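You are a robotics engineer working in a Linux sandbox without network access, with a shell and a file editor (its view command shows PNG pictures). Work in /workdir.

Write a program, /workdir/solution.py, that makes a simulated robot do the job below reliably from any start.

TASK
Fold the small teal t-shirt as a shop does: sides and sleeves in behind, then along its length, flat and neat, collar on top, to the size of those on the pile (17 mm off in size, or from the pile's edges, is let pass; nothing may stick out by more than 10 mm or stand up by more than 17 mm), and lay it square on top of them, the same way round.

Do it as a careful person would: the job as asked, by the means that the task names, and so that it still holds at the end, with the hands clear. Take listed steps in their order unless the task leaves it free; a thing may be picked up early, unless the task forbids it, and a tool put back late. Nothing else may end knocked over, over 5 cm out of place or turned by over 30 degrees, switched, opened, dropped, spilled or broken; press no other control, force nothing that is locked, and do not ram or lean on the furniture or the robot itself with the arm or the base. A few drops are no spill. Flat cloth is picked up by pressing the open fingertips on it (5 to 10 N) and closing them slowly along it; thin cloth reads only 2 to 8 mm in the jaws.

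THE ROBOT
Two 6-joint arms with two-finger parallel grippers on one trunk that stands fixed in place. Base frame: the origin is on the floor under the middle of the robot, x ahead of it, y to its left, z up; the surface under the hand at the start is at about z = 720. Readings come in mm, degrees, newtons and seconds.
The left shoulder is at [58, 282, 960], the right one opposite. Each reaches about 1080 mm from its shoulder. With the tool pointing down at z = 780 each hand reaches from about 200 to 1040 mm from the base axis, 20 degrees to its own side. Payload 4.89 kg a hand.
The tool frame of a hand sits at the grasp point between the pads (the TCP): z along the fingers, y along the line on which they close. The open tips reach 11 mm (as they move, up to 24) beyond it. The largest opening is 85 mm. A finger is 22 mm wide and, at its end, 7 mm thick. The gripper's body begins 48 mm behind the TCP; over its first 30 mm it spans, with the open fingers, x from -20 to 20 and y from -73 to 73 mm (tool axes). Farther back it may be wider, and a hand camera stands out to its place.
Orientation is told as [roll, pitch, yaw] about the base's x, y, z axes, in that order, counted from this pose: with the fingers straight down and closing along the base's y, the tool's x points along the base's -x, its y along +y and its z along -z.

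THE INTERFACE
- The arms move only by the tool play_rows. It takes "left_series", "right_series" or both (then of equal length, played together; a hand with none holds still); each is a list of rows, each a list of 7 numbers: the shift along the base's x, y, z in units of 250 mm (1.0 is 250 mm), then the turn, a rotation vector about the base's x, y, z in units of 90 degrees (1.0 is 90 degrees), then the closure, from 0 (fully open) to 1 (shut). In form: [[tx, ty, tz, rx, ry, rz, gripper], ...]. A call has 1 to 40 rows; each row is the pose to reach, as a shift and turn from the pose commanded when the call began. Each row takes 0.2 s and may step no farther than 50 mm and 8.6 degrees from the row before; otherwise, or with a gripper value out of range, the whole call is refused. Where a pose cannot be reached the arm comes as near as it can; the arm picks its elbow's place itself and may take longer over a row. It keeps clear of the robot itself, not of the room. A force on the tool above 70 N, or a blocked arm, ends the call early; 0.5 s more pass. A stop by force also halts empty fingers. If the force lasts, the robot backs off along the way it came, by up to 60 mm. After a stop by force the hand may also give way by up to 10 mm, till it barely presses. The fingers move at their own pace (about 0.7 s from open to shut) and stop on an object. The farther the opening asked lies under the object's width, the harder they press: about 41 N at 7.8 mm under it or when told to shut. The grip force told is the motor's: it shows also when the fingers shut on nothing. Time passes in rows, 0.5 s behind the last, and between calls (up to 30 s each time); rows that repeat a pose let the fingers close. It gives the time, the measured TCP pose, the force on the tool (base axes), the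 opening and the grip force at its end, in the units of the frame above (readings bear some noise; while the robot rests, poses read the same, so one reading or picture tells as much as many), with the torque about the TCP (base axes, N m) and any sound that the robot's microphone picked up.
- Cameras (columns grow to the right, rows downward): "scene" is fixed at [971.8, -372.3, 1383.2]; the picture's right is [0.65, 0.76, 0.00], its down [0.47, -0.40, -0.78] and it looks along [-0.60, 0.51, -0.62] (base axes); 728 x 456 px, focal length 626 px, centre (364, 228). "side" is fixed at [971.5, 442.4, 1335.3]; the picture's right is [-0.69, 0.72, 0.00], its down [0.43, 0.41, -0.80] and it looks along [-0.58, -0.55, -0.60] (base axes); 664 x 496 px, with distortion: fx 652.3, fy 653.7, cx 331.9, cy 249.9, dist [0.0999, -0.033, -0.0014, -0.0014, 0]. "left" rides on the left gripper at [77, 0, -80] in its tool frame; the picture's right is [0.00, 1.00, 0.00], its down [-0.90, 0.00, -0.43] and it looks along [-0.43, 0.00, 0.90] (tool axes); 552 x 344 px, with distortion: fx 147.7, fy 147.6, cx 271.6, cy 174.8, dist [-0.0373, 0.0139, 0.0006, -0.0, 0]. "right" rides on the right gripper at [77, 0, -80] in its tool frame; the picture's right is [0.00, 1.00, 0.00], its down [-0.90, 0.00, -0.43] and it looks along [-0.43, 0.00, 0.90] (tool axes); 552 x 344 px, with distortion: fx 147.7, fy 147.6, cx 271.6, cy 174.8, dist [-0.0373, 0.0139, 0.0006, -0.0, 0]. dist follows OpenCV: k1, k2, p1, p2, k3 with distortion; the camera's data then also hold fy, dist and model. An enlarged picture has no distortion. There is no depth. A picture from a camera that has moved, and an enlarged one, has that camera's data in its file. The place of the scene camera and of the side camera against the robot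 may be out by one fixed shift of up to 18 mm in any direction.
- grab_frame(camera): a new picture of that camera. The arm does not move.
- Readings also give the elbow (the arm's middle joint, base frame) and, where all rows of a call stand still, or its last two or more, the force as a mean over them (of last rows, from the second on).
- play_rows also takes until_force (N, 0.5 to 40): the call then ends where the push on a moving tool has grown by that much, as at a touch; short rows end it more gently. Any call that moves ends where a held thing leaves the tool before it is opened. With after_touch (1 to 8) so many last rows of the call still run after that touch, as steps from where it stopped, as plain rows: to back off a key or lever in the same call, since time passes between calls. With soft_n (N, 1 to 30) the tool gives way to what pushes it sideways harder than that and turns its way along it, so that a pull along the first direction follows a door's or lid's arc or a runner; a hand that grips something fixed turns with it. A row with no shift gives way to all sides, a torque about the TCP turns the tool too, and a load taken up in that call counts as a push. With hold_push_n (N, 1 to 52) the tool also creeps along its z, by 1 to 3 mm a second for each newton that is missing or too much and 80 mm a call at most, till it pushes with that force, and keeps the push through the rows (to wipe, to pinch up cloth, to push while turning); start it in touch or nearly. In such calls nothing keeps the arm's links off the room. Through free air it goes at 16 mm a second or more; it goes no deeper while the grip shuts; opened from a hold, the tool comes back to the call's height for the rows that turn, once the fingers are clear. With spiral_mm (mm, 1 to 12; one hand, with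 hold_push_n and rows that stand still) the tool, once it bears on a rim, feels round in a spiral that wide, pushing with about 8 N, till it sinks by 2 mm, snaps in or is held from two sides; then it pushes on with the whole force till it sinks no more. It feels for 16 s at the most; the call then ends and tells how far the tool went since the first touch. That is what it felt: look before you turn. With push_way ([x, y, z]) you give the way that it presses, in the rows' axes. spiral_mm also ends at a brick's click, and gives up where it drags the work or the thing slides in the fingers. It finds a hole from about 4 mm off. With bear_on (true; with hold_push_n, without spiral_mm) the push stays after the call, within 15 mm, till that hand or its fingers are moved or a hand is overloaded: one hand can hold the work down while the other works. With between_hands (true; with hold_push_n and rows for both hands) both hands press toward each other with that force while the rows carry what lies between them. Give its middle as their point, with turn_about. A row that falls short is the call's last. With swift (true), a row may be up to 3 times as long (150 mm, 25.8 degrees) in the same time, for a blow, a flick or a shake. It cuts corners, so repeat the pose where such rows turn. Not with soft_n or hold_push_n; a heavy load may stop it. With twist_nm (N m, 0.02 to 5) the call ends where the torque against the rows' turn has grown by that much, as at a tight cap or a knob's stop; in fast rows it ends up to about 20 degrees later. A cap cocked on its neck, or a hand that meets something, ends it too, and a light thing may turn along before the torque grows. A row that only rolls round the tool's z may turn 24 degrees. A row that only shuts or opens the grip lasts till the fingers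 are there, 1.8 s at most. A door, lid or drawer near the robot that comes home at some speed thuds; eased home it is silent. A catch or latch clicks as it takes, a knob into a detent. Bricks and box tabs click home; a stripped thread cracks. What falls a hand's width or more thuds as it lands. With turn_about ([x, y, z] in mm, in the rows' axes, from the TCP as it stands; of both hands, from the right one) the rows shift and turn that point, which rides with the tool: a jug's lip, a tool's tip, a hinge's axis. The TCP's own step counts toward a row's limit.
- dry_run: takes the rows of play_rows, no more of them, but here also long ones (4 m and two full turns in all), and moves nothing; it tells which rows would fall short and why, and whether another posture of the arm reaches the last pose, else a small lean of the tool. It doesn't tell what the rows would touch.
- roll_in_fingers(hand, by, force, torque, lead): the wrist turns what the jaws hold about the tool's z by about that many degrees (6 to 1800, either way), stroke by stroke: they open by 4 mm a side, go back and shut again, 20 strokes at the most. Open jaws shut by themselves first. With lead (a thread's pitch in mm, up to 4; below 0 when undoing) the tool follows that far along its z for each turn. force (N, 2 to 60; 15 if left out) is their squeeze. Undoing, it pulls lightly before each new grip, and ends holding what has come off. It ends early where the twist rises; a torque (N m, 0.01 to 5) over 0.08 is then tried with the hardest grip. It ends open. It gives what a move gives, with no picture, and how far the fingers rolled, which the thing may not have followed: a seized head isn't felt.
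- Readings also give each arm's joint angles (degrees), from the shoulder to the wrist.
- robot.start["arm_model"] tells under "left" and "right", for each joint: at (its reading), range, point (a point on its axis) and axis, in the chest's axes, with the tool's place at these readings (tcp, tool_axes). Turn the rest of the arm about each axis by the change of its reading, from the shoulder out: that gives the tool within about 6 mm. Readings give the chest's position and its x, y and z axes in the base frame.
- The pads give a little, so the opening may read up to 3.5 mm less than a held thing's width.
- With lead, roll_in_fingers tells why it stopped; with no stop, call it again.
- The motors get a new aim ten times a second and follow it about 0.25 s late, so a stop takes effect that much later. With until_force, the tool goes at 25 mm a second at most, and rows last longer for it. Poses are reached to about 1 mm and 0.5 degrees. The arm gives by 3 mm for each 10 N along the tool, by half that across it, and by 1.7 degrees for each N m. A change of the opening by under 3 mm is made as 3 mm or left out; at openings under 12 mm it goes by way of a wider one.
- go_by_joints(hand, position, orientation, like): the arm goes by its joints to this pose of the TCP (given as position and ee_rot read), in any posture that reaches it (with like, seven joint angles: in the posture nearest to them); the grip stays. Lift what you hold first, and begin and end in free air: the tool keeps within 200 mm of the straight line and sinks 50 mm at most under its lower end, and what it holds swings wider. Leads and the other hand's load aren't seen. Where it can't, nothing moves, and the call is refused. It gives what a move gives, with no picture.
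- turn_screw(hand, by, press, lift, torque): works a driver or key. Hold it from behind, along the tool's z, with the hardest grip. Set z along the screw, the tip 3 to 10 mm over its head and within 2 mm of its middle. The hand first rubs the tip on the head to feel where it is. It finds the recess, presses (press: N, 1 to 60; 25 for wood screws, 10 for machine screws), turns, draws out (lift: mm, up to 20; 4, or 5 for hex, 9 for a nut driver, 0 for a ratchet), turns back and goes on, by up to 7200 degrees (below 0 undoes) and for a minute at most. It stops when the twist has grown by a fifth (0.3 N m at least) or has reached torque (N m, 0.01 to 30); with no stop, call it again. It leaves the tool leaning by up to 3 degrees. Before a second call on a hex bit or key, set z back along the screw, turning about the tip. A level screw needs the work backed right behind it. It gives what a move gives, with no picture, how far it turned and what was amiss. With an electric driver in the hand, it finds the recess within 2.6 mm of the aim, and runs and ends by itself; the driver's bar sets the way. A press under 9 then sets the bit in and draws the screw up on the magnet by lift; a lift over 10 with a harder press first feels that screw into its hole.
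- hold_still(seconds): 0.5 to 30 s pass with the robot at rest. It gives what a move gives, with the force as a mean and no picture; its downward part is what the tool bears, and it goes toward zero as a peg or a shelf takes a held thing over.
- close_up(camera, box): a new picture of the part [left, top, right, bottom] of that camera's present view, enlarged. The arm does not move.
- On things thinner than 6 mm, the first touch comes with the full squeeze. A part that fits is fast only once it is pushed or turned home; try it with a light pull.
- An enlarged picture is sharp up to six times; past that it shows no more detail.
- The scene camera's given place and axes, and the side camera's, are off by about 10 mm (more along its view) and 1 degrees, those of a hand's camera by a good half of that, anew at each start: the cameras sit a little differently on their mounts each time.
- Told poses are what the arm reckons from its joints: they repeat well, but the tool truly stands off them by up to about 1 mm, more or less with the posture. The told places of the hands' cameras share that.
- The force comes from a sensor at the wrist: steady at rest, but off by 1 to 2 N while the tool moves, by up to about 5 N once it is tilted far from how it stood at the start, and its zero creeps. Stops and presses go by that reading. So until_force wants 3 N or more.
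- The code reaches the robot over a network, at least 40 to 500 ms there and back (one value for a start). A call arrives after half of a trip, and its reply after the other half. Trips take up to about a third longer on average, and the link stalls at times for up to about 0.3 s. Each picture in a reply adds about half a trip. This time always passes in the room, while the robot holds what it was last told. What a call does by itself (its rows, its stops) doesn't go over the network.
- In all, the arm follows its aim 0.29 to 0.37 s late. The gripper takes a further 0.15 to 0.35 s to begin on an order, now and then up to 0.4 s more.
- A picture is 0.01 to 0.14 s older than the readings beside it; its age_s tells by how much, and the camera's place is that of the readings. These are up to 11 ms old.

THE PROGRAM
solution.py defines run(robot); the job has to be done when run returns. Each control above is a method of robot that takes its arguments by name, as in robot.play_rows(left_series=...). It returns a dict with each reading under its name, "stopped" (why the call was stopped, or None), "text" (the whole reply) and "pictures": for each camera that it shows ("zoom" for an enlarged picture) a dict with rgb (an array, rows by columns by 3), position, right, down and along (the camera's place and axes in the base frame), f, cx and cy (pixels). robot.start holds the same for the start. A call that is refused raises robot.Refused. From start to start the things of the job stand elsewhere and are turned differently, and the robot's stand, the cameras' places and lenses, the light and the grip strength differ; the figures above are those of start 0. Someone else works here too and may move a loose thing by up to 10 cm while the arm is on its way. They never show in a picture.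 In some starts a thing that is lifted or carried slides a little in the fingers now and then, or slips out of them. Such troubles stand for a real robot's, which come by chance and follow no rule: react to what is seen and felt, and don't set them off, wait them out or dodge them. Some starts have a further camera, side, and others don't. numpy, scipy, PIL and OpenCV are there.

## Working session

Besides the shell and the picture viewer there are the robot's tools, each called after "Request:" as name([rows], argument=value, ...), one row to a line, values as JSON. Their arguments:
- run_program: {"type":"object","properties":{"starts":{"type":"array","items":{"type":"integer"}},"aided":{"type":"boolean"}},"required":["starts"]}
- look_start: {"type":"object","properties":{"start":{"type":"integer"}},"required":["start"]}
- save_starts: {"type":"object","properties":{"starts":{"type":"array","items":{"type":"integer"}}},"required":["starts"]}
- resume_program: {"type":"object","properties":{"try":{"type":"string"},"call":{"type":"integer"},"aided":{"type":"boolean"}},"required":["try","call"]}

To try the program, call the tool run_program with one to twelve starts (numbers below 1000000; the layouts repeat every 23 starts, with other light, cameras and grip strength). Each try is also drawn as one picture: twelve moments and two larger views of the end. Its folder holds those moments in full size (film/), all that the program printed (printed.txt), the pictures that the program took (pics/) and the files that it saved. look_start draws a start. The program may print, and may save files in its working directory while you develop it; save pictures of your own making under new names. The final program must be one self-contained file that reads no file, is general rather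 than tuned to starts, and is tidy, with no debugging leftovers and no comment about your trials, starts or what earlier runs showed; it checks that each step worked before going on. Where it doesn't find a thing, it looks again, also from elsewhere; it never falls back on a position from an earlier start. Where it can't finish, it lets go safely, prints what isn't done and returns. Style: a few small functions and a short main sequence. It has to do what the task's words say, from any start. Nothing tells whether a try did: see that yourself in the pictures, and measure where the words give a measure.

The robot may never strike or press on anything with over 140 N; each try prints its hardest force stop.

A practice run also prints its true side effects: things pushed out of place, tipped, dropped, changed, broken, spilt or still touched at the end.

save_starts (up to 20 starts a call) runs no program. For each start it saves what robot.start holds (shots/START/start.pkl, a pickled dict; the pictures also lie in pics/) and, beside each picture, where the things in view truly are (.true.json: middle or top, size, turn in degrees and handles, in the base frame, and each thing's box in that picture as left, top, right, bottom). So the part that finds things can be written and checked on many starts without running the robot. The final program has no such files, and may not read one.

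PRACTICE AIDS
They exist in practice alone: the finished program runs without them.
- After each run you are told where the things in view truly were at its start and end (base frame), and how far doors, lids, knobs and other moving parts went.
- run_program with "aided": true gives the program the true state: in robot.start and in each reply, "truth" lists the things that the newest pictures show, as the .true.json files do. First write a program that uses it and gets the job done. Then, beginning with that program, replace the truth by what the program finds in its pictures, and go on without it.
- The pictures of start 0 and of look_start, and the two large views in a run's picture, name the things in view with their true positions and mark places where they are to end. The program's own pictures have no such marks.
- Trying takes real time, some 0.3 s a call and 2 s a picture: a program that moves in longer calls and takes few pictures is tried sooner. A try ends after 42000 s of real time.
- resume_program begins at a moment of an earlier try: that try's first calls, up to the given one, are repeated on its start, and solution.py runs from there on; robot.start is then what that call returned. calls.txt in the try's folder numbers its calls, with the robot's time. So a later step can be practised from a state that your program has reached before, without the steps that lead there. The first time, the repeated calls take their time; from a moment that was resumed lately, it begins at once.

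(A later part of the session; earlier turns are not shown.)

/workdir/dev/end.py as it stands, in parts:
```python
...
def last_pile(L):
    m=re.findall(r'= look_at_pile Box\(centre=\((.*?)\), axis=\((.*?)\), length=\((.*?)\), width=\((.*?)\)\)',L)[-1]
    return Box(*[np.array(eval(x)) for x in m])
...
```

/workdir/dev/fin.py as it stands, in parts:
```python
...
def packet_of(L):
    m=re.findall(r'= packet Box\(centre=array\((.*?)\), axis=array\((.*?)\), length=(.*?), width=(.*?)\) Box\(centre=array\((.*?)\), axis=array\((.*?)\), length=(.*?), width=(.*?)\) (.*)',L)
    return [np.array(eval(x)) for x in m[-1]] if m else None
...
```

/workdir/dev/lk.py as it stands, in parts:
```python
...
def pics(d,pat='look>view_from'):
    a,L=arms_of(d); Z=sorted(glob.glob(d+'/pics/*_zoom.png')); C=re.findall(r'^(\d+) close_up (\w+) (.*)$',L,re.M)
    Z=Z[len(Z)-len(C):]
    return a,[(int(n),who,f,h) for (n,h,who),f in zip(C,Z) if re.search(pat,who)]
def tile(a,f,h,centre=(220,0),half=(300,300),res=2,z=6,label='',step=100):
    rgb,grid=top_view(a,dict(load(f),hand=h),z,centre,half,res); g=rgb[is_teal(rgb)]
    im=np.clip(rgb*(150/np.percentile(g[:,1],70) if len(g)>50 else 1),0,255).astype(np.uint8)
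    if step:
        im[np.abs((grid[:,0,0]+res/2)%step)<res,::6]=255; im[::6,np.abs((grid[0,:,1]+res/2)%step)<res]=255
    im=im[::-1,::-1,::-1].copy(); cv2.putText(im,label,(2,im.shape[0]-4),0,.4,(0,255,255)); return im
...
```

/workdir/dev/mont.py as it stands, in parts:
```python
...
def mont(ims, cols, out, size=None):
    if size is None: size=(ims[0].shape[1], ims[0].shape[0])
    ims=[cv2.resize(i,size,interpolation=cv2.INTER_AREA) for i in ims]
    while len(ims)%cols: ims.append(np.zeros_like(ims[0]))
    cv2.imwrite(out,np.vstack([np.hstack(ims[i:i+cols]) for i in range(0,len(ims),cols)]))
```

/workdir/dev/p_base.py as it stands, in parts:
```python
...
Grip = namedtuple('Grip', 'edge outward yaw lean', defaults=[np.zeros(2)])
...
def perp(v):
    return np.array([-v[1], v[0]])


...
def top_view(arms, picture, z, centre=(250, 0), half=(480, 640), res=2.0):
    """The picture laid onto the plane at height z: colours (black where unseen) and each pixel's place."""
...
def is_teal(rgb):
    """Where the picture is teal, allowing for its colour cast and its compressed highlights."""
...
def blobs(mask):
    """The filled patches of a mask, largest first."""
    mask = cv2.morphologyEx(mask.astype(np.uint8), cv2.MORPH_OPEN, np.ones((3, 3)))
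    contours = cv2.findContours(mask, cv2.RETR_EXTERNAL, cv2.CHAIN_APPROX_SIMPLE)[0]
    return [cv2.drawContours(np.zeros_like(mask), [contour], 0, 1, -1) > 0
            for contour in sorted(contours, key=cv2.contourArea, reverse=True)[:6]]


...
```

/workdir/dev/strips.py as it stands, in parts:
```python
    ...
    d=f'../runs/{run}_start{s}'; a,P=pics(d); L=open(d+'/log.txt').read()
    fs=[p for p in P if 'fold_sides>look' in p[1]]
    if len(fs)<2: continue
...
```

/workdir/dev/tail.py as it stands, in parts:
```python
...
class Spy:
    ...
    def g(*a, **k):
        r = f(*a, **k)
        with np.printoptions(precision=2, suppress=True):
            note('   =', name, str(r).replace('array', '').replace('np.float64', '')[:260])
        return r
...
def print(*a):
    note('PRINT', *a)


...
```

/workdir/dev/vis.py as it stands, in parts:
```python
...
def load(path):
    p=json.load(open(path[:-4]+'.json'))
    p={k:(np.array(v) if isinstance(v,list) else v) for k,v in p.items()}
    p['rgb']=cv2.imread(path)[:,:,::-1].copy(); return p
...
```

View /workdir/dev/v.png

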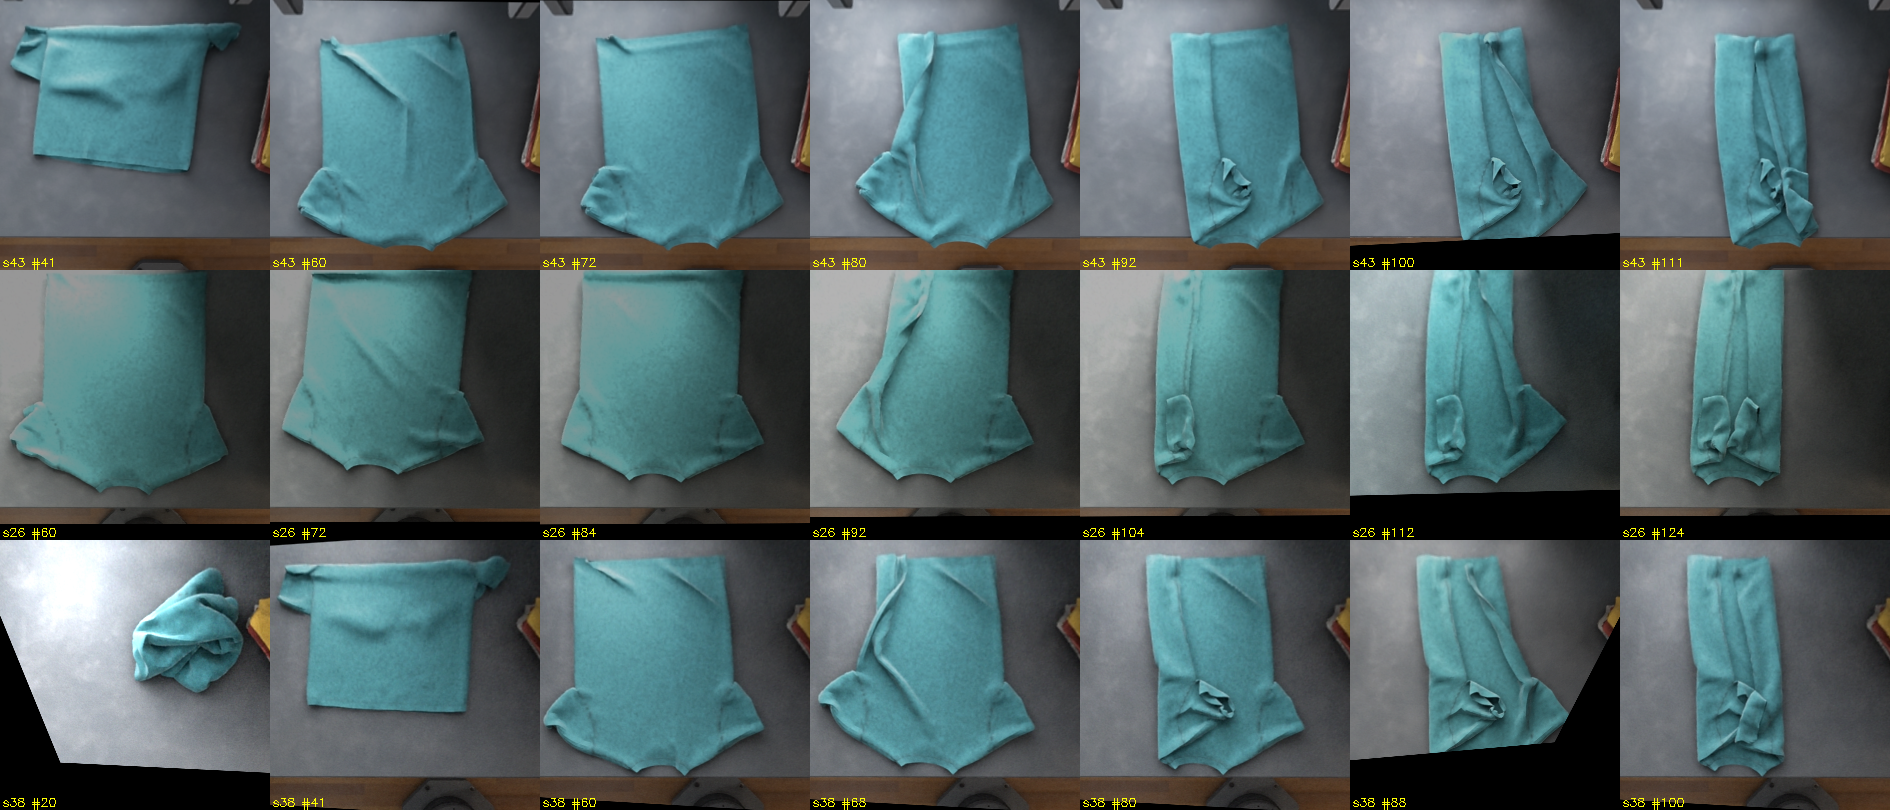

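```bash
cd /workdir/dev; for s in 43 35 31; do echo == $s; awk '/= body Box/{n++} n==2' ../runs/022_start$s/log.txt | grep -v "^      T\|close_up\|approach" | head -22 | cut -c1-170 | sed 's/fold_side>fold_side//; s/fold_sides>//; s/fold>//' | sed -n '1p;8,19p'; done
```

```text
== 43
   = body Box(centre=array([200.64, -38.38]), axis=array([-0.994, -0.11 ]), length=np.float64(438.09281842111227), width=np.float64(309.624343497921)) right 81.2
102 [5221s t=217.7] >pinch r[128 -184 3 6 0 3] F[-1.8 -0.4 7.3] w31.6  
103 [5325s t=220.4] >pinch r[127 -174 17 6 0 3] F[-0.5 -0.1 -0.2] w4.4  
104 [5392s t=222.4] >turn_over r[85 -108 25 7 0 0] F[0.3 0.1 0.4] w4.4  
105 grab_frame right >wide_picture
   = side_bound 89.18096446645197
106 [5432s t=223.4]  r[84 -97 25 6 0 0] F[0.1 -0.2 0.0] w4.4  
107 grab_frame right >wide_picture
   = side_bound 79.02966095730892
108 [5517s t=225.4]  r[84 -96 25 6 5 -45] F[0.6 1.2 0.2] w4.1  
109 [5635s t=227.3] >let_go r[80 -62 94 6 5 -44] F[0.6 0.9 0.0] w27.9  
   = seen_closely Grip(edge=([404.,  40.]), outward=([0.99, 0.1 ]), yaw=-90, lean=([ 0.93, -8.95]))
   = seen_closely Grip(edge=([406., -74.]), outward=([0.99, 0.1 ]), yaw=90, lean=([-0.93,  8.95]))
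== 35
   = body Box(centre=array([235.897, -47.387]), axis=array([-1.   ,  0.012]), length=np.float64(443.76738620494035), width=np.float64(320.27814353064616)) right 85.3
   = seen_closely Grip(edge=([ 141., -234.]), outward=([-0.01, -1.  ]), yaw=0, lean=([0., 0.]))
91 [4957s t=206.8] >pinch r[141 -229 2 0 0 3] F[-1.0 -0.5 6.8] w32.8  
92 [5058s t=208.9] >pinch r[140 -219 16 -1 0 3] F[-0.5 -0.3 -0.9] w2.3  
93 [5132s t=211.2] >turn_over r[93 -63 24 -1 0 0] F[0.3 0.1 -0.2] w2.3  
94 grab_frame right >wide_picture
   = side_bound 97.76113840955756
95 [5174s t=212.7]  r[94 -45 24 -1 0 0] F[-0.2 -1.3 -0.1] w2.3  
96 grab_frame right >wide_picture
   = side_bound 82.87134533103443
97 [5265s t=215.1]  r[93 -44 24 0 0 -45] F[-1.2 0.7 0.4] w2.3  
98 [5321s t=217.4] >let_go r[94 -11 94 0 0 -45] F[-1.3 0.7 0.2] w28.3  
   = seen_closely Grip(edge=([452.,  -2.]), outward=([ 1.  , -0.07]), yaw=-90, lean=([-0.61, -8.98]))
== 31
   = body Box(centre=array([243.365, -37.79 ]), axis=array([-1.   ,  0.009]), length=np.float64(443.14273372367427), width=np.float64(316.1018929007191)) right 84.5
   = seen_closely Grip(edge=([ 151., -225.]), outward=([-0.01, -1.  ]), yaw=0, lean=([0., 0.]))
91 [4513s t=188.9] >pinch r[152 -220 2 -1 0 3] F[0.0 -0.2 6.7] w32.7  
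92 [4621s t=190.8] >pinch r[151 -210 17 -1 0 3] F[0.7 0.4 -0.3] w3.3  
93 [4723s t=192.8] >turn_over r[112 -52 25 -1 0 0] F[1.1 0.0 0.0] w3.3  
94 grab_frame right >wide_picture
   = side_bound 95.79699821728252
95 [4766s t=193.9]  r[112 -36 25 -1 0 0] F[0.9 0.3 -0.7] w3.3  
96 grab_frame right >wide_picture
   = side_bound 83.77001566503043
97 [4842s t=196.0]  r[112 -35 25 0 1 -43] F[-1.7 -0.7 2.1] w3.3  
98 [4888s t=198.5] >let_go r[112 -1 95 -1 6 -36] F[-1.4 -0.5 1.8] w27.9  
   = seen_closely Grip(edge=([458.,  12.]), outward=([ 1.  , -0.04]), yaw=-90, lean=([-0.35, -8.99]))
```

```bash
cd /workdir/dev; cat sl.py | head -30; ls ../runs/022_start43/pics | tr '\n' ' ' | tail -c 700
```

```text
import sys
from fin import *
exec(open('p_act.py').read())
run=sys.argv[1]; S=sys.argv[2:] or sorted([d.split('start')[1] for d in glob.glob(f'../runs/{run}_start*')],key=int); ims=[]; rows=[]
for s in S:
    d=f'../runs/{run}_start{s}'; a,P=pics(d); L=open(d+'/log.txt').read()
    fs=[p for p in P if 'fold_side' in p[1]]
    if len(fs)<4: continue
    pts=lambda p,z:shirt_points(a,dict(load(p[2]),hand=p[3]),z)
    flat=pts([p for p in P if p[1].startswith('spread>look')][-1],6); body=body_box(flat)
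    for k,h in enumerate(HANDS):
        out=-perp(body.axis)*SIDE[h]; so=lambda p:(body.length/2-(p-body.centre)@body.axis,(p-body.centre)@out)
        tip=lambda c:extreme(c[(c-body.centre)@body.axis>0.05*body.length],out)
        N=list(map(int,re.findall(r'^(\d+) grab_frame %s .*wide'%h,L,re.M))); n=N[0]; hp=lambda n:np.array(list(map(float,re.search(r'^%d \[.*?[lr]\[(\S+) (\S+) '%n,L,re.M).groups())))
        F=[x for x in sorted(glob.glob(d+f'/pics/*_{h}.png')) if not x.endswith(f'000_{h}.png')][-len(N):]
        near=[shirt_points(a,dict(load(f),hand=h),centre=body.centre+body.axis*(body.length/2-160)+out*90,half=(170,70),res=1.0) for f in F]
        done=pts(fs[2*k+1],10); sb=lambda c,st:side_bound(c,body,h,st)
        rows.append((h,'s%-3s%s flat %3d %3d | moved %3d %3d | pinch %3d %3d | t %3d '%(s,h[0],*so(tip(flat)),*so(tip(pts(fs[2*k],6))),*so(hp(n-3)),so(hp(n-1))[0])+' '.join('%3d (%3d)'%(so(hp(m-1))[1],sb(c,85)) for m,c in zip(N,near))+' %3d | end %3d %3d %3d %3d %3d'%(so(hp(N[-1]+1))[1],*[sb(done,x) for x in(85,150,220,300,400)])+(' | left now %3d %3d %3d %3d %3d'%tuple(side_bound(done,body,'left',x) for x in(85,150,220,300,400)) if k else '')))
for h in HANDS: print('\n'.join(r[1] for r in rows if r[0]==h))
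om.json 094_zoom.png 096_zoom.json 096_zoom.png 103_zoom.json 103_zoom.png 105_zoom.json 105_zoom.png 110_left.json 110_left.png 112_left.json 112_left.png 117_zoom.json 117_zoom.png 119_zoom.json 119_zoom.png 126_zoom.json 126_zoom.png 132_right.json 132_right.png 134_right.json 134_right.png 139_zoom.json 139_zoom.png 141_zoom.json 141_zoom.png 142_zoom.json 142_zoom.png 149_zoom.json 149_zoom.png 151_zoom.json 151_zoom.png 154_zoom.json 154_zoom.png 155_zoom.json 155_zoom.png 161_zoom.json 161_zoom.png 162_zoom.json 162_zoom.png 167_zoom.json 167_zoom.png 170_zoom.json 170_zoom.png 172_zoom.json 172_zoom.png 174_zoom.json 174_zoom.png 175_zoom.json 175_zoom.png 177_zoom.json 177_zoom.png 
```

```bash
cd /workdir/dev; sed -i "s/p\[1\].startswith('spread>look')/'spread>look' in p[1]/" sl.py; python3 sl.py 022 | cut -c1-125; python3 - <<'P'
from fin import *
ims=[]
for s in ('43','35','38','26'):
    d=f'../runs/022_start{s}'; a,P=pics(d,'seen_closely'); P=[p for p in P if 'fold_side' in p[1]]; L=open(d+'/log.txt').read()
    G=re.findall(r'close_up right fold_side>fold_side>pinch>seen_closely\n(?:      T.*\n)?   = seen_closely Grip\(edge=\(\[(.*?)\]\)',L); g=np.array(eval(G[-1])); c=(g[0]+20,g[1]+50)
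    im=tile(a,P[-1][2],P[-1][3],c,(130,110),0.7,6,f's{s}',0); cv2.circle(im,(int((110+50)/.7),int((130+20)/.7)),4,(0,0,255),-1); ims.append(im)
    for f in sorted(glob.glob(d+'/pics/*_right.png'))[-2:-1]: ims.append(tile(a,f,'right',c,(130,110),0.7,6,'',0))
mont(ims,4,'v.png',(314,371))
P
```

```text
s26 l flat  79 190 | moved 106 181 | pinch 126 166 | t  93  32 ( 88)  25 ( 85)  23 | end  85  85  86  84  77
s28 l flat 105 225 | moved 154 210 | pinch 155 206 | t 107  -9 ( 98) -30 ( 90) -43 | end  82  81  86  84  78
s30 l flat 100 229 | moved 146 215 | pinch 145 210 | t 102 -11 ( 95) -27 ( 89) -37 | end  86  86  88  91  83
s31 l flat 110 230 | moved 160 215 | pinch 153 209 | t 103  -9 ( 98) -30 ( 88) -35 | end  85  84  84  85  80
s32 l flat 101 232 | moved 147 211 | pinch 150 203 | t 103  -4 (105) -37 ( 86) -43 | end  83  83  84  86  87
s34 l flat 107 238 | moved 165 216 | pinch 156 207 | t 101  -9 (100) -33 ( 87) -37 | end  86  82  81  81  77
s35 l flat 110 242 | moved 161 222 | pinch 157 215 | t 108 -13 ( 98) -32 ( 89) -42 | end  84  83  82  83  76
s37 l flat  73 201 | moved 114 194 | pinch 141 176 | t  94  22 ( 89)  15 ( 85)  13 | end  83  84  85  84  84
s38 l flat 119 228 | moved 164 217 | pinch 164 212 | t 120  -8 (112) -47 ( 93) -63 | end  86  81  75  84  81
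s43 l flat 103 216 | moved 144 201 | pinch 145 201 | t 104  -3 ( 97) -24 ( 87) -31 | end  87  88  89  88  81
s44 l flat  89 207 | moved 132 195 | pinch 135 182 | t  92  18 ( 95)   5 ( 86)   2 | end  88  86  86  84  79
s276l flat  98 221 | moved 143 202 | pinch 145 200 | t  98   1 ( 94) -10 ( 88) -15 | end  86  85  84  83  76
s26 r flat  81 211 | moved 121 194 | pinch 135 183 | t  89  12 ( 93)  -2 ( 82)  -2 | end  86  85  84  83  82 | left now  93  
s28 r flat  86 204 | moved 115 193 | pinch 121 184 | t  81  14 ( 90)   7 ( 85)   5 | end  89  87  89  87  84 | left now  83  
s30 r flat  76 210 | moved 118 192 | pinch 132 185 | t  85  12 ( 99) -10 ( 82) -11 | end  81  81  83  84  80 | left now  96  
s31 r flat  80 207 | moved 115 195 | pinch 131 183 | t  90  15 ( 95)   0 ( 83)  -1 | end  84  85  87  84  81 | left now  93  
s32 r flat  81 210 | moved 114 201 | pinch 134 181 | t  96  14 ( 95)  -4 ( 83)  -5 | end  82  81  84  85  82 | left now  89  
s34 r flat  83 206 | moved 128 191 | pinch 138 182 | t  87  16 ( 91)   4 ( 83)   3 | end  84  84  88  84  80 | left now  92  
s35 r flat  78 202 | moved 120 189 | pinch 129 182 | t  79  17 ( 97)   0 ( 83)  -1 | end  83  82  85  88  85 | left now 100  
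s37 r flat  87 203 | moved 121 205 | pinch 132 194 | t  94   6 ( 93)  -7 ( 82)  -8 | end  82  79  78  82  83 | left now  91  
s38 r flat  85 205 | moved 108 197 | pinch 125 177 | t  95  25 ( 96)  11 ( 88)   8 | end  85  87  90  89  85 | left now  88  
s43 r flat  75 182 | moved 108 174 | pinch 130 136 | t  96  56 ( 88)  45 ( 78)  44 | end  78  78  85  86  82 | left now  89  
s44 r flat  78 204 | moved 124 191 | pinch 135 181 | t  85  10 ( 88)   0 ( 80)   0 | end  79  79  84  83  78 | left now  95  
s276r flat  87 202 | moved 121 193 | pinch 128 184 | t  83  11 ( 93)  -3 ( 83)  -4 | end  79  82  85  84  83 | left now  94  
```

View /workdir/dev/v.png

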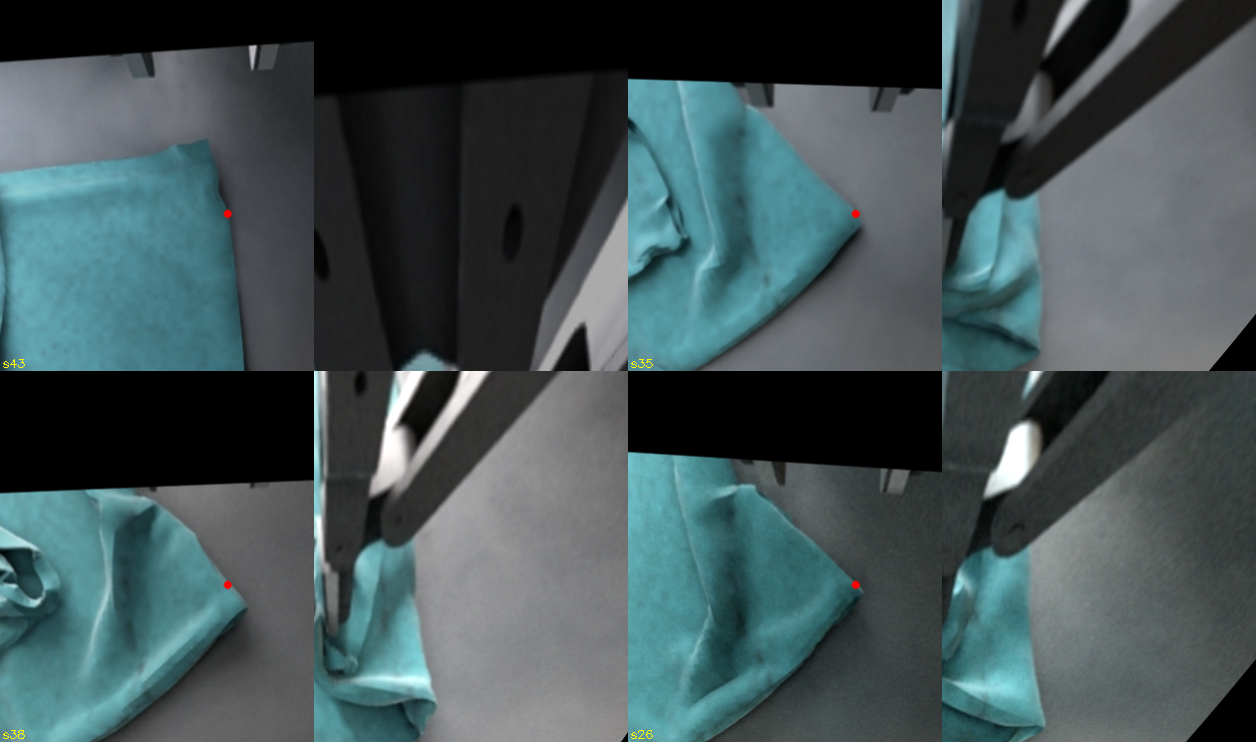

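```bash
cd /workdir/dev; python3 - <<'P'
from fin import *
R=[]
for d in sorted(glob.glob('../runs/02[02]_start*')+glob.glob('../runs/01[89]_start*')):
    a,P=pics(d); P=[p for p in P if 'spread>look' in p[1]][2:3]
    for p in P:
        pic=dict(load(p[2]),hand=p[3]); rgb,g=top_view(a,pic,6,(220,0),(280,300)); m=blobs(is_teal(rgb))[0]
        hull=cv2.dilate(m.astype(np.uint8),np.ones((15,15)))>0
        R.append(((rgb[...,1]>248)[hull].mean(),((rgb[...,1]>248)&(rgb[...,0]>225))[hull].mean(),d[8:],p[3],rgb,m))
R.sort(key=lambda r:-r[0])
print([(r[2],r[3][0],round(r[0],2),round(r[1],3)) for r in R[:14]],len(R))
ims=[]
for r in R[:8]:
    im=r[4].astype(np.uint8)[::-1,::-1,::-1].copy(); cv2.drawContours(im,cv2.findContours(np.ascontiguousarray(r[5][::-1,::-1].astype(np.uint8)),cv2.RETR_LIST,cv2.CHAIN_APPROX_NONE)[0],-1,(0,0,255),1); cv2.putText(im,r[2],(2,275),0,.4,(0,255,255)); ims.append(im)
mont(ims,4,'v.png',(300,280))
P
```

```text
[('022_start26', 'l', np.float64(0.31), np.float64(0.039)), ('018_start21', 'l', np.float64(0.23), np.float64(0.064)), ('019_start21', 'l', np.float64(0.15), np.float64(0.026)), ('019_start20', 'l', np.float64(0.04), np.float64(0.0)), ('018_start20', 'l', np.float64(0.04), np.float64(0.0)), ('018_start7', 'l', np.float64(0.04), np.float64(0.004)), ('019_start7', 'l', np.float64(0.02), np.float64(0.003)), ('022_start44', 'l', np.float64(0.01), np.float64(0.001)), ('019_start8', 'l', np.float64(0.01), np.float64(0.0)), ('018_start8', 'l', np.float64(0.01), np.float64(0.0)), ('018_start15', 'l', np.float64(0.0), np.float64(0.001)), ('019_start19', 'l', np.float64(0.0), np.float64(0.0)), ('019_start15', 'l', np.float64(0.0), np.float64(0.001)), ('020_start8', 'l', np.float64(0.0), np.float64(0.0))] 48
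```

View /workdir/dev/v.png

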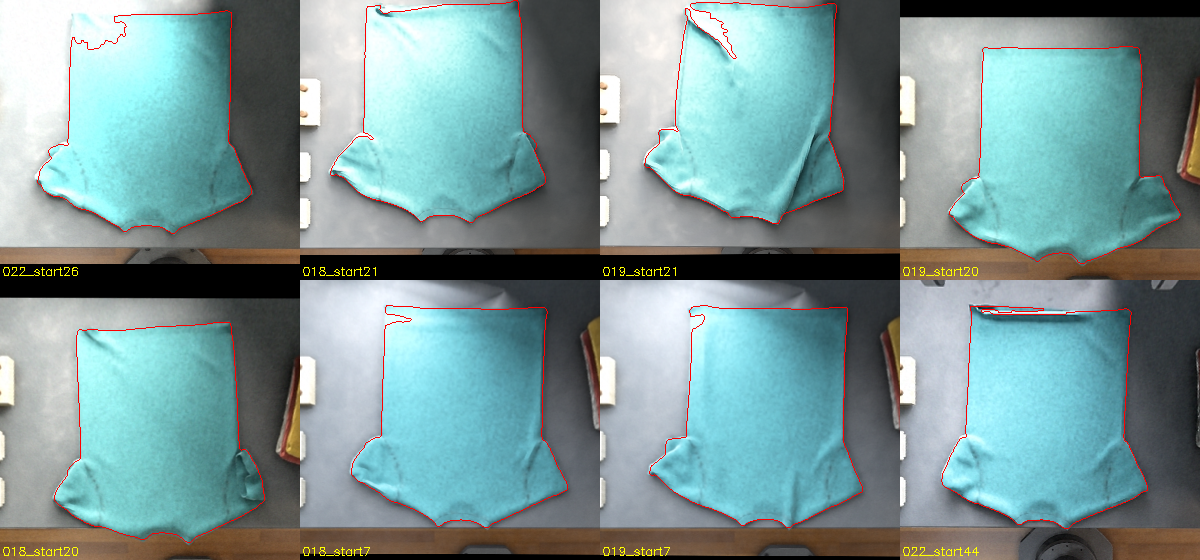

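```bash
cd /workdir/dev; python3 - <<'P'
import re,glob,numpy as np,collections
D=collections.defaultdict(list)
for d in sorted(glob.glob('../runs/02[02]_start*')+glob.glob('../runs/019_start*')):
    L=[l for l in open(d+'/log.txt').read().split('\n')]; hov=None; k=0; outs=[]
    for l in L:
        m=re.match(r'\d+ \[.*?\] (\S+) (.*)',l)
        g=re.search(r'seen_closely Grip.*outward=\(\[(.*?)\]\)',l)
        if g: outs.append(np.array(eval(g.group(1))))
        if not m: continue
        P={h:np.array(list(map(float,v.split()))) for h,v in re.findall(r'([lr])\[(.*?)\] F',m.group(2))}
        if m.group(1).endswith('pinch>approach'): hov=P; outs=[]
        elif m.group(1).endswith('pinch') and hov and outs:
            kind=m.group(1).split('>')[-2]
            if kind=='fold_side': kind+='_sleeve' if k%2 else '_edge'; k+=1
            for (h,p),o in zip(P.items(),outs): D[kind+' '+h].append((round((p[:2]-hov[h][:2])@o),d[8:]))
            hov=None
for k,v in sorted(D.items()):
    v.sort(); x=[a for a,_ in v]; print(k,len(x),'median',np.median(x),'q',np.percentile(x,(10,90)).round(),v[:3],v[-2:])
P
```

```text
draw_on r 4 median 5.5 q [3. 6.] [(2, '019_start19'), (5, '019_start19'), (6, '019_start11')] [(6, '019_start11'), (6, '019_start11')]
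fold_length l 35 median 2.0 q [-4.  5.] [(-11, '019_start9'), (-5, '022_start37'), (-5, '022_start38')] [(5, '020_start6'), (6, '022_start35')]
fold_length r 35 median 4.0 q [-2.  7.] [(-5, '019_start11'), (-2, '019_start20'), (-2, '019_start8')] [(7, '022_start32'), (8, '019_start16')]
fold_side_edge l 35 median 1.0 q [-1.  2.] [(-3, '022_start34'), (-2, '019_start21'), (-2, '022_start43')] [(3, '020_start6'), (4, '022_start30')]
fold_side_edge r 36 median 0.0 q [-3.  2.] [(-4, '020_start1'), (-3, '019_start15'), (-3, '019_start7')] [(2, '022_start38'), (13, '019_start8')]
fold_side_sleeve l 35 median -1.0 q [-4.  2.] [(-7, '019_start12'), (-5, '022_start44'), (-4, '019_start9')] [(2, '022_start37'), (4, '022_start43')]
fold_side_sleeve r 32 median 7.5 q [ 0. 14.] [(-6, '019_start8'), (-1, '020_start2'), (0, '020_start13')] [(14, '020_start4'), (16, '022_start35')]
lay_by_hem l 6 median 2.0 q [-0.  6.] [(-1, '020_start8'), (0, '020_start9'), (1, '022_start26')] [(6, '022_start26'), (7, '020_start8')]
lay_by_hem r 6 median -3.0 q [-6.  1.] [(-7, '020_start9'), (-6, '020_start8'), (-4, '022_start26')] [(0, '022_start26'), (2, '022_start43')]
open_up l 36 median -1.0 q [-3.  1.] [(-5, '019_start20'), (-4, '019_start12'), (-3, '019_start19')] [(1, '022_start31'), (1, '022_start43')]
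stack l 35 median -7.0 q [-17.  -3.] [(-26, '022_start37'), (-21, '019_start12'), (-19, '019_start11')] [(-2, '022_start31'), (-2, '022_start43')]
stack r 35 median -4.0 q [-8. -1.] [(-17, '022_start38'), (-10, '022_start32'), (-9, '020_start2')] [(0, '020_start6'), (0, '022_start31')]
turn_by_hem l 36 median 2.0 q [0. 3.] [(-1, '019_start19'), (-1, '022_start276'), (0, '019_start8')] [(4, '019_start21'), (4, '022_start35')]
turn_by_hem r 36 median 0.0 q [-2.  2.] [(-5, '019_start11'), (-4, '019_start14'), (-2, '019_start16')] [(2, '022_start43'), (3, '022_start44')]
```

```bash
cd /workdir/dev; python3 - <<'P'
from fin import *
for run in('022','020'):
  for s in sorted([d.split('start')[1] for d in glob.glob(f'../runs/{run}_start*')],key=int):
    L=open(f'../runs/{run}_start{s}/log.txt').read(); m=packet_of(L)
    if not m: continue
    c,ax=m[:2]; last=None; out={}
    for l in L.split('\n'):
        g=re.match(r'\d+ (?:\[.*?\] |close_up \w+ |grab_frame \w+ )(\S+)',l)
        if g: last=g.group(1)
        t=re.match(r'      T (\[\[.*?\]\]) neck',l)
        if t: out[last]=np.array(eval(t.group(1)),float)
        if g and last.endswith('fold_length>pinch'): w=re.findall(r' w([\d.]+)',l)
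    F=lambda Q:' '.join('(%4d %4d %2d)'%((q[:2]-c)@ax,(q[:2]-c)@perp(ax),q[2]) for q in Q[:2])
    a=[k for k in out if 'fold_sides>look>view_from' in k and not k.endswith('approach')]; b=[k for k in out if 'fold_length>look>view_from' in k and not k.endswith('approach')]
    print(run,'s%-3s'%s,'shallow' if run=='022' and s in('26','30','31','35','37','43') else 'deep   ',w,'strip',F(out[a[-1]]) if a else '','packet',F(out[b[-1]]) if b else '')
P
```

```text
022 s26  shallow ['3.0', '2.7'] strip  packet 
022 s28  deep    ['3.6', '4.5'] strip  packet 
022 s30  shallow ['4.0', '2.9'] strip  packet 
022 s31  shallow ['3.6', '3.3'] strip  packet 
022 s32  deep    ['4.3', '3.5'] strip  packet 
022 s34  deep    ['3.0', '4.2'] strip  packet 
022 s35  shallow ['4.0', '3.6'] strip  packet 
022 s37  shallow ['3.3', '3.3'] strip  packet 
022 s38  deep    ['3.7', '4.4'] strip  packet 
022 s43  shallow ['2.7', '3.1'] strip  packet 
022 s44  deep    ['3.6', '3.2'] strip  packet 
022 s276 deep    ['4.5', '5.7'] strip  packet 
020 s1   deep    ['5.2', '3.2'] strip  packet 
020 s2   deep    ['3.6', '4.4'] strip  packet 
020 s4   deep    ['4.8', '3.7'] strip  packet 
020 s6   deep    ['4.0', '3.6'] strip  packet 
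020 s9   deep    ['4.1', '4.3'] strip  packet 
020 s11  deep    ['4.1', '5.2'] strip  packet 
020 s13  deep    ['3.1', '3.8'] strip  packet 
020 s15  deep    ['4.1', '4.1'] strip  packet 
020 s17  deep    ['3.7', '5.2'] strip  packet 
020 s19  deep    ['3.1', '4.8'] strip  packet 
020 s22  deep    ['3.5', '4.1'] strip  packet 
```

```bash
cd /workdir/dev; cat > hc.py <<'P'
from fin import *
exec(open('p_act.py').read())
from end import last_pile
for run in sys.argv[1].split(','):
  for s in sorted([d.split('start')[1] for d in glob.glob(f'../runs/{run}_start*')],key=int):
    L=open(f'../runs/{run}_start{s}/log.txt').read(); m=packet_of(L)
    if not m: continue
    c,ax=m[:2]; cur=None; out={}
    for l in L.split('\n'):
        g=re.match(r'\d+ (?:\[.*?\] |close_up \w+ |grab_frame \w+ )(\S+)',l)
        t=re.match(r'      T (\[\[.*?\]\]) neck',l)
        if t: cur=np.array(eval(t.group(1)),float)
        if g:
            k=g.group(1)
            if k.endswith('fold_length>pinch>approach'): out['strip']=cur
            if k.endswith('stack>pinch>approach'): out['packet']=cur
    pile=last_pile(L)
    F=lambda Q,c,ax,sg=1:' '.join('(%4d %4d %2d)'%((q[:2]-c)@ax,sg*(q[:2]-c)@perp(ax),q[2]) for q in Q[:2])
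    print(run,'s%-3s'%s,'sh' if 'depth' in L.split('\n')[0] else '  ','strip',F(out['strip'],c,ax),'packet',F(out['packet'],c,ax),'end',F(cur,pile.centre,pile.axis))
P
python3 hc.py 022,020
```

```text
022 s26  sh strip ( 310   14 10) ( 314   -6 17) packet ( -93   17  5) ( -92    1  5) end (  78   25 72) (  89  -35 71)
022 s28     strip ( 327    6 12) ( 323  -16 15) packet (-105    1  2) ( -94  -21  4) end ( 105   31 71) (  84  -35 70)
022 s30  sh strip ( 325   17 15) ( 315  -26 26) packet (-107   34  2) (-107  -25  2) end ( 106   76 71) ( 104  -69 71)
022 s31  sh strip ( 311   11 17) ( 318  -14 21) packet ( -93    6  4) ( -88  -19  3) end (  93   19 69) (  91  -49 73)
022 s32     strip ( 321   12 13) ( 314  -13 17) packet ( -92   23 -12) (-100  -28 -18) end (  89   46 70) ( 104  -60 69)
022 s34     strip ( 313   12 13) ( 320  -13 18) packet ( -95   21  5) ( -98   -8  3) end (  94   36 68) (  73  -29 84)
022 s35  sh strip ( 312   13 15) ( 318   -4 18) packet (-102   16  4) ( -93  -16  4) end ( 109   62 71) (  81  -32 79)
022 s37  sh strip ( 315   -1 11) ( 310  -28 15) packet ( -90    1  4) ( -85  -30  7) end (  68   11 68) (  54  -62 73)
022 s38     strip ( 326   36 14) ( 305    4 15) packet (-107   40  3) (-105  -23 19) end ( 100   55 71) (  93  -55 70)
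022 s43  sh strip ( 305   -9 16) ( 292  -23 20) packet ( -95   -2  5) ( -77  -29  6) end ( 100   30 64) (  52  -38 69)
022 s44     strip ( 313    9 16) ( 316   -6 17) packet ( -89    6  3) ( -90   -5  4) end (  44   11 82) (  62  -40 66)
022 s276    strip ( 306   13 15) ( 314   -6 16) packet ( -90   18 18) ( -85   -3  5) end (  92   21 69) (  84  -31 76)
020 s1      strip ( 308    9 12) ( 298  -13 28) packet ( -90   12  7) ( -79  -20  6) end (  88   40 73) (  60  -34 74)
020 s2      strip ( 308    6 14) ( 293   -7 15) packet ( -93   18  9) ( -73  -21 13) end (  97   58 72) (  68  -26 65)
020 s4      strip ( 339   13 17) ( 334  -11 16) packet (-105   21 -13) (-104  -21 -6) end ( 115   39 70) ( 104  -41 79)
020 s6      strip ( 319   15 14) ( 305   -4 11) packet (-102   22  2) ( -92   -9 12) end ( 103   32 67) (  85  -21 77)
020 s9      strip ( 299   -9  6) ( 303  -17 12) packet ( -81    1 20) ( -86  -18 18) end (  22   -5 64) (  63  -66 65)
020 s11     strip ( 311    4 14) ( 314   -7 14) packet ( -89    5  4) ( -90  -23  3) end (  64   22 67) (  55  -21 67)
020 s13     strip ( 318   16 15) ( 304  -15 11) packet ( -88   11 -21) ( -96  -36 -8) end ( 103   37 67) ( 101  -53 68)
020 s15     strip ( 314   21 18) ( 314   -1 15) packet ( -97   15  4) ( -98  -24  5) end (  74   23 67) (  71 -107 56)
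020 s17     strip ( 315   18 16) ( 309  -12 17) packet ( -93   20  5) ( -91  -22  5) end (  95   46 67) (  71  -37 74)
020 s19     strip ( 310    5 14) ( 306  -13  7) packet ( -82   10  5) ( -82  -15 12) end (  89   40 66) (  81  -42 64)
020 s22     strip ( 319    2 17) ( 319  -15 13) packet (-101    7  6) ( -96  -20  5) end ( 102   39 73) (  95  -51 70)
```

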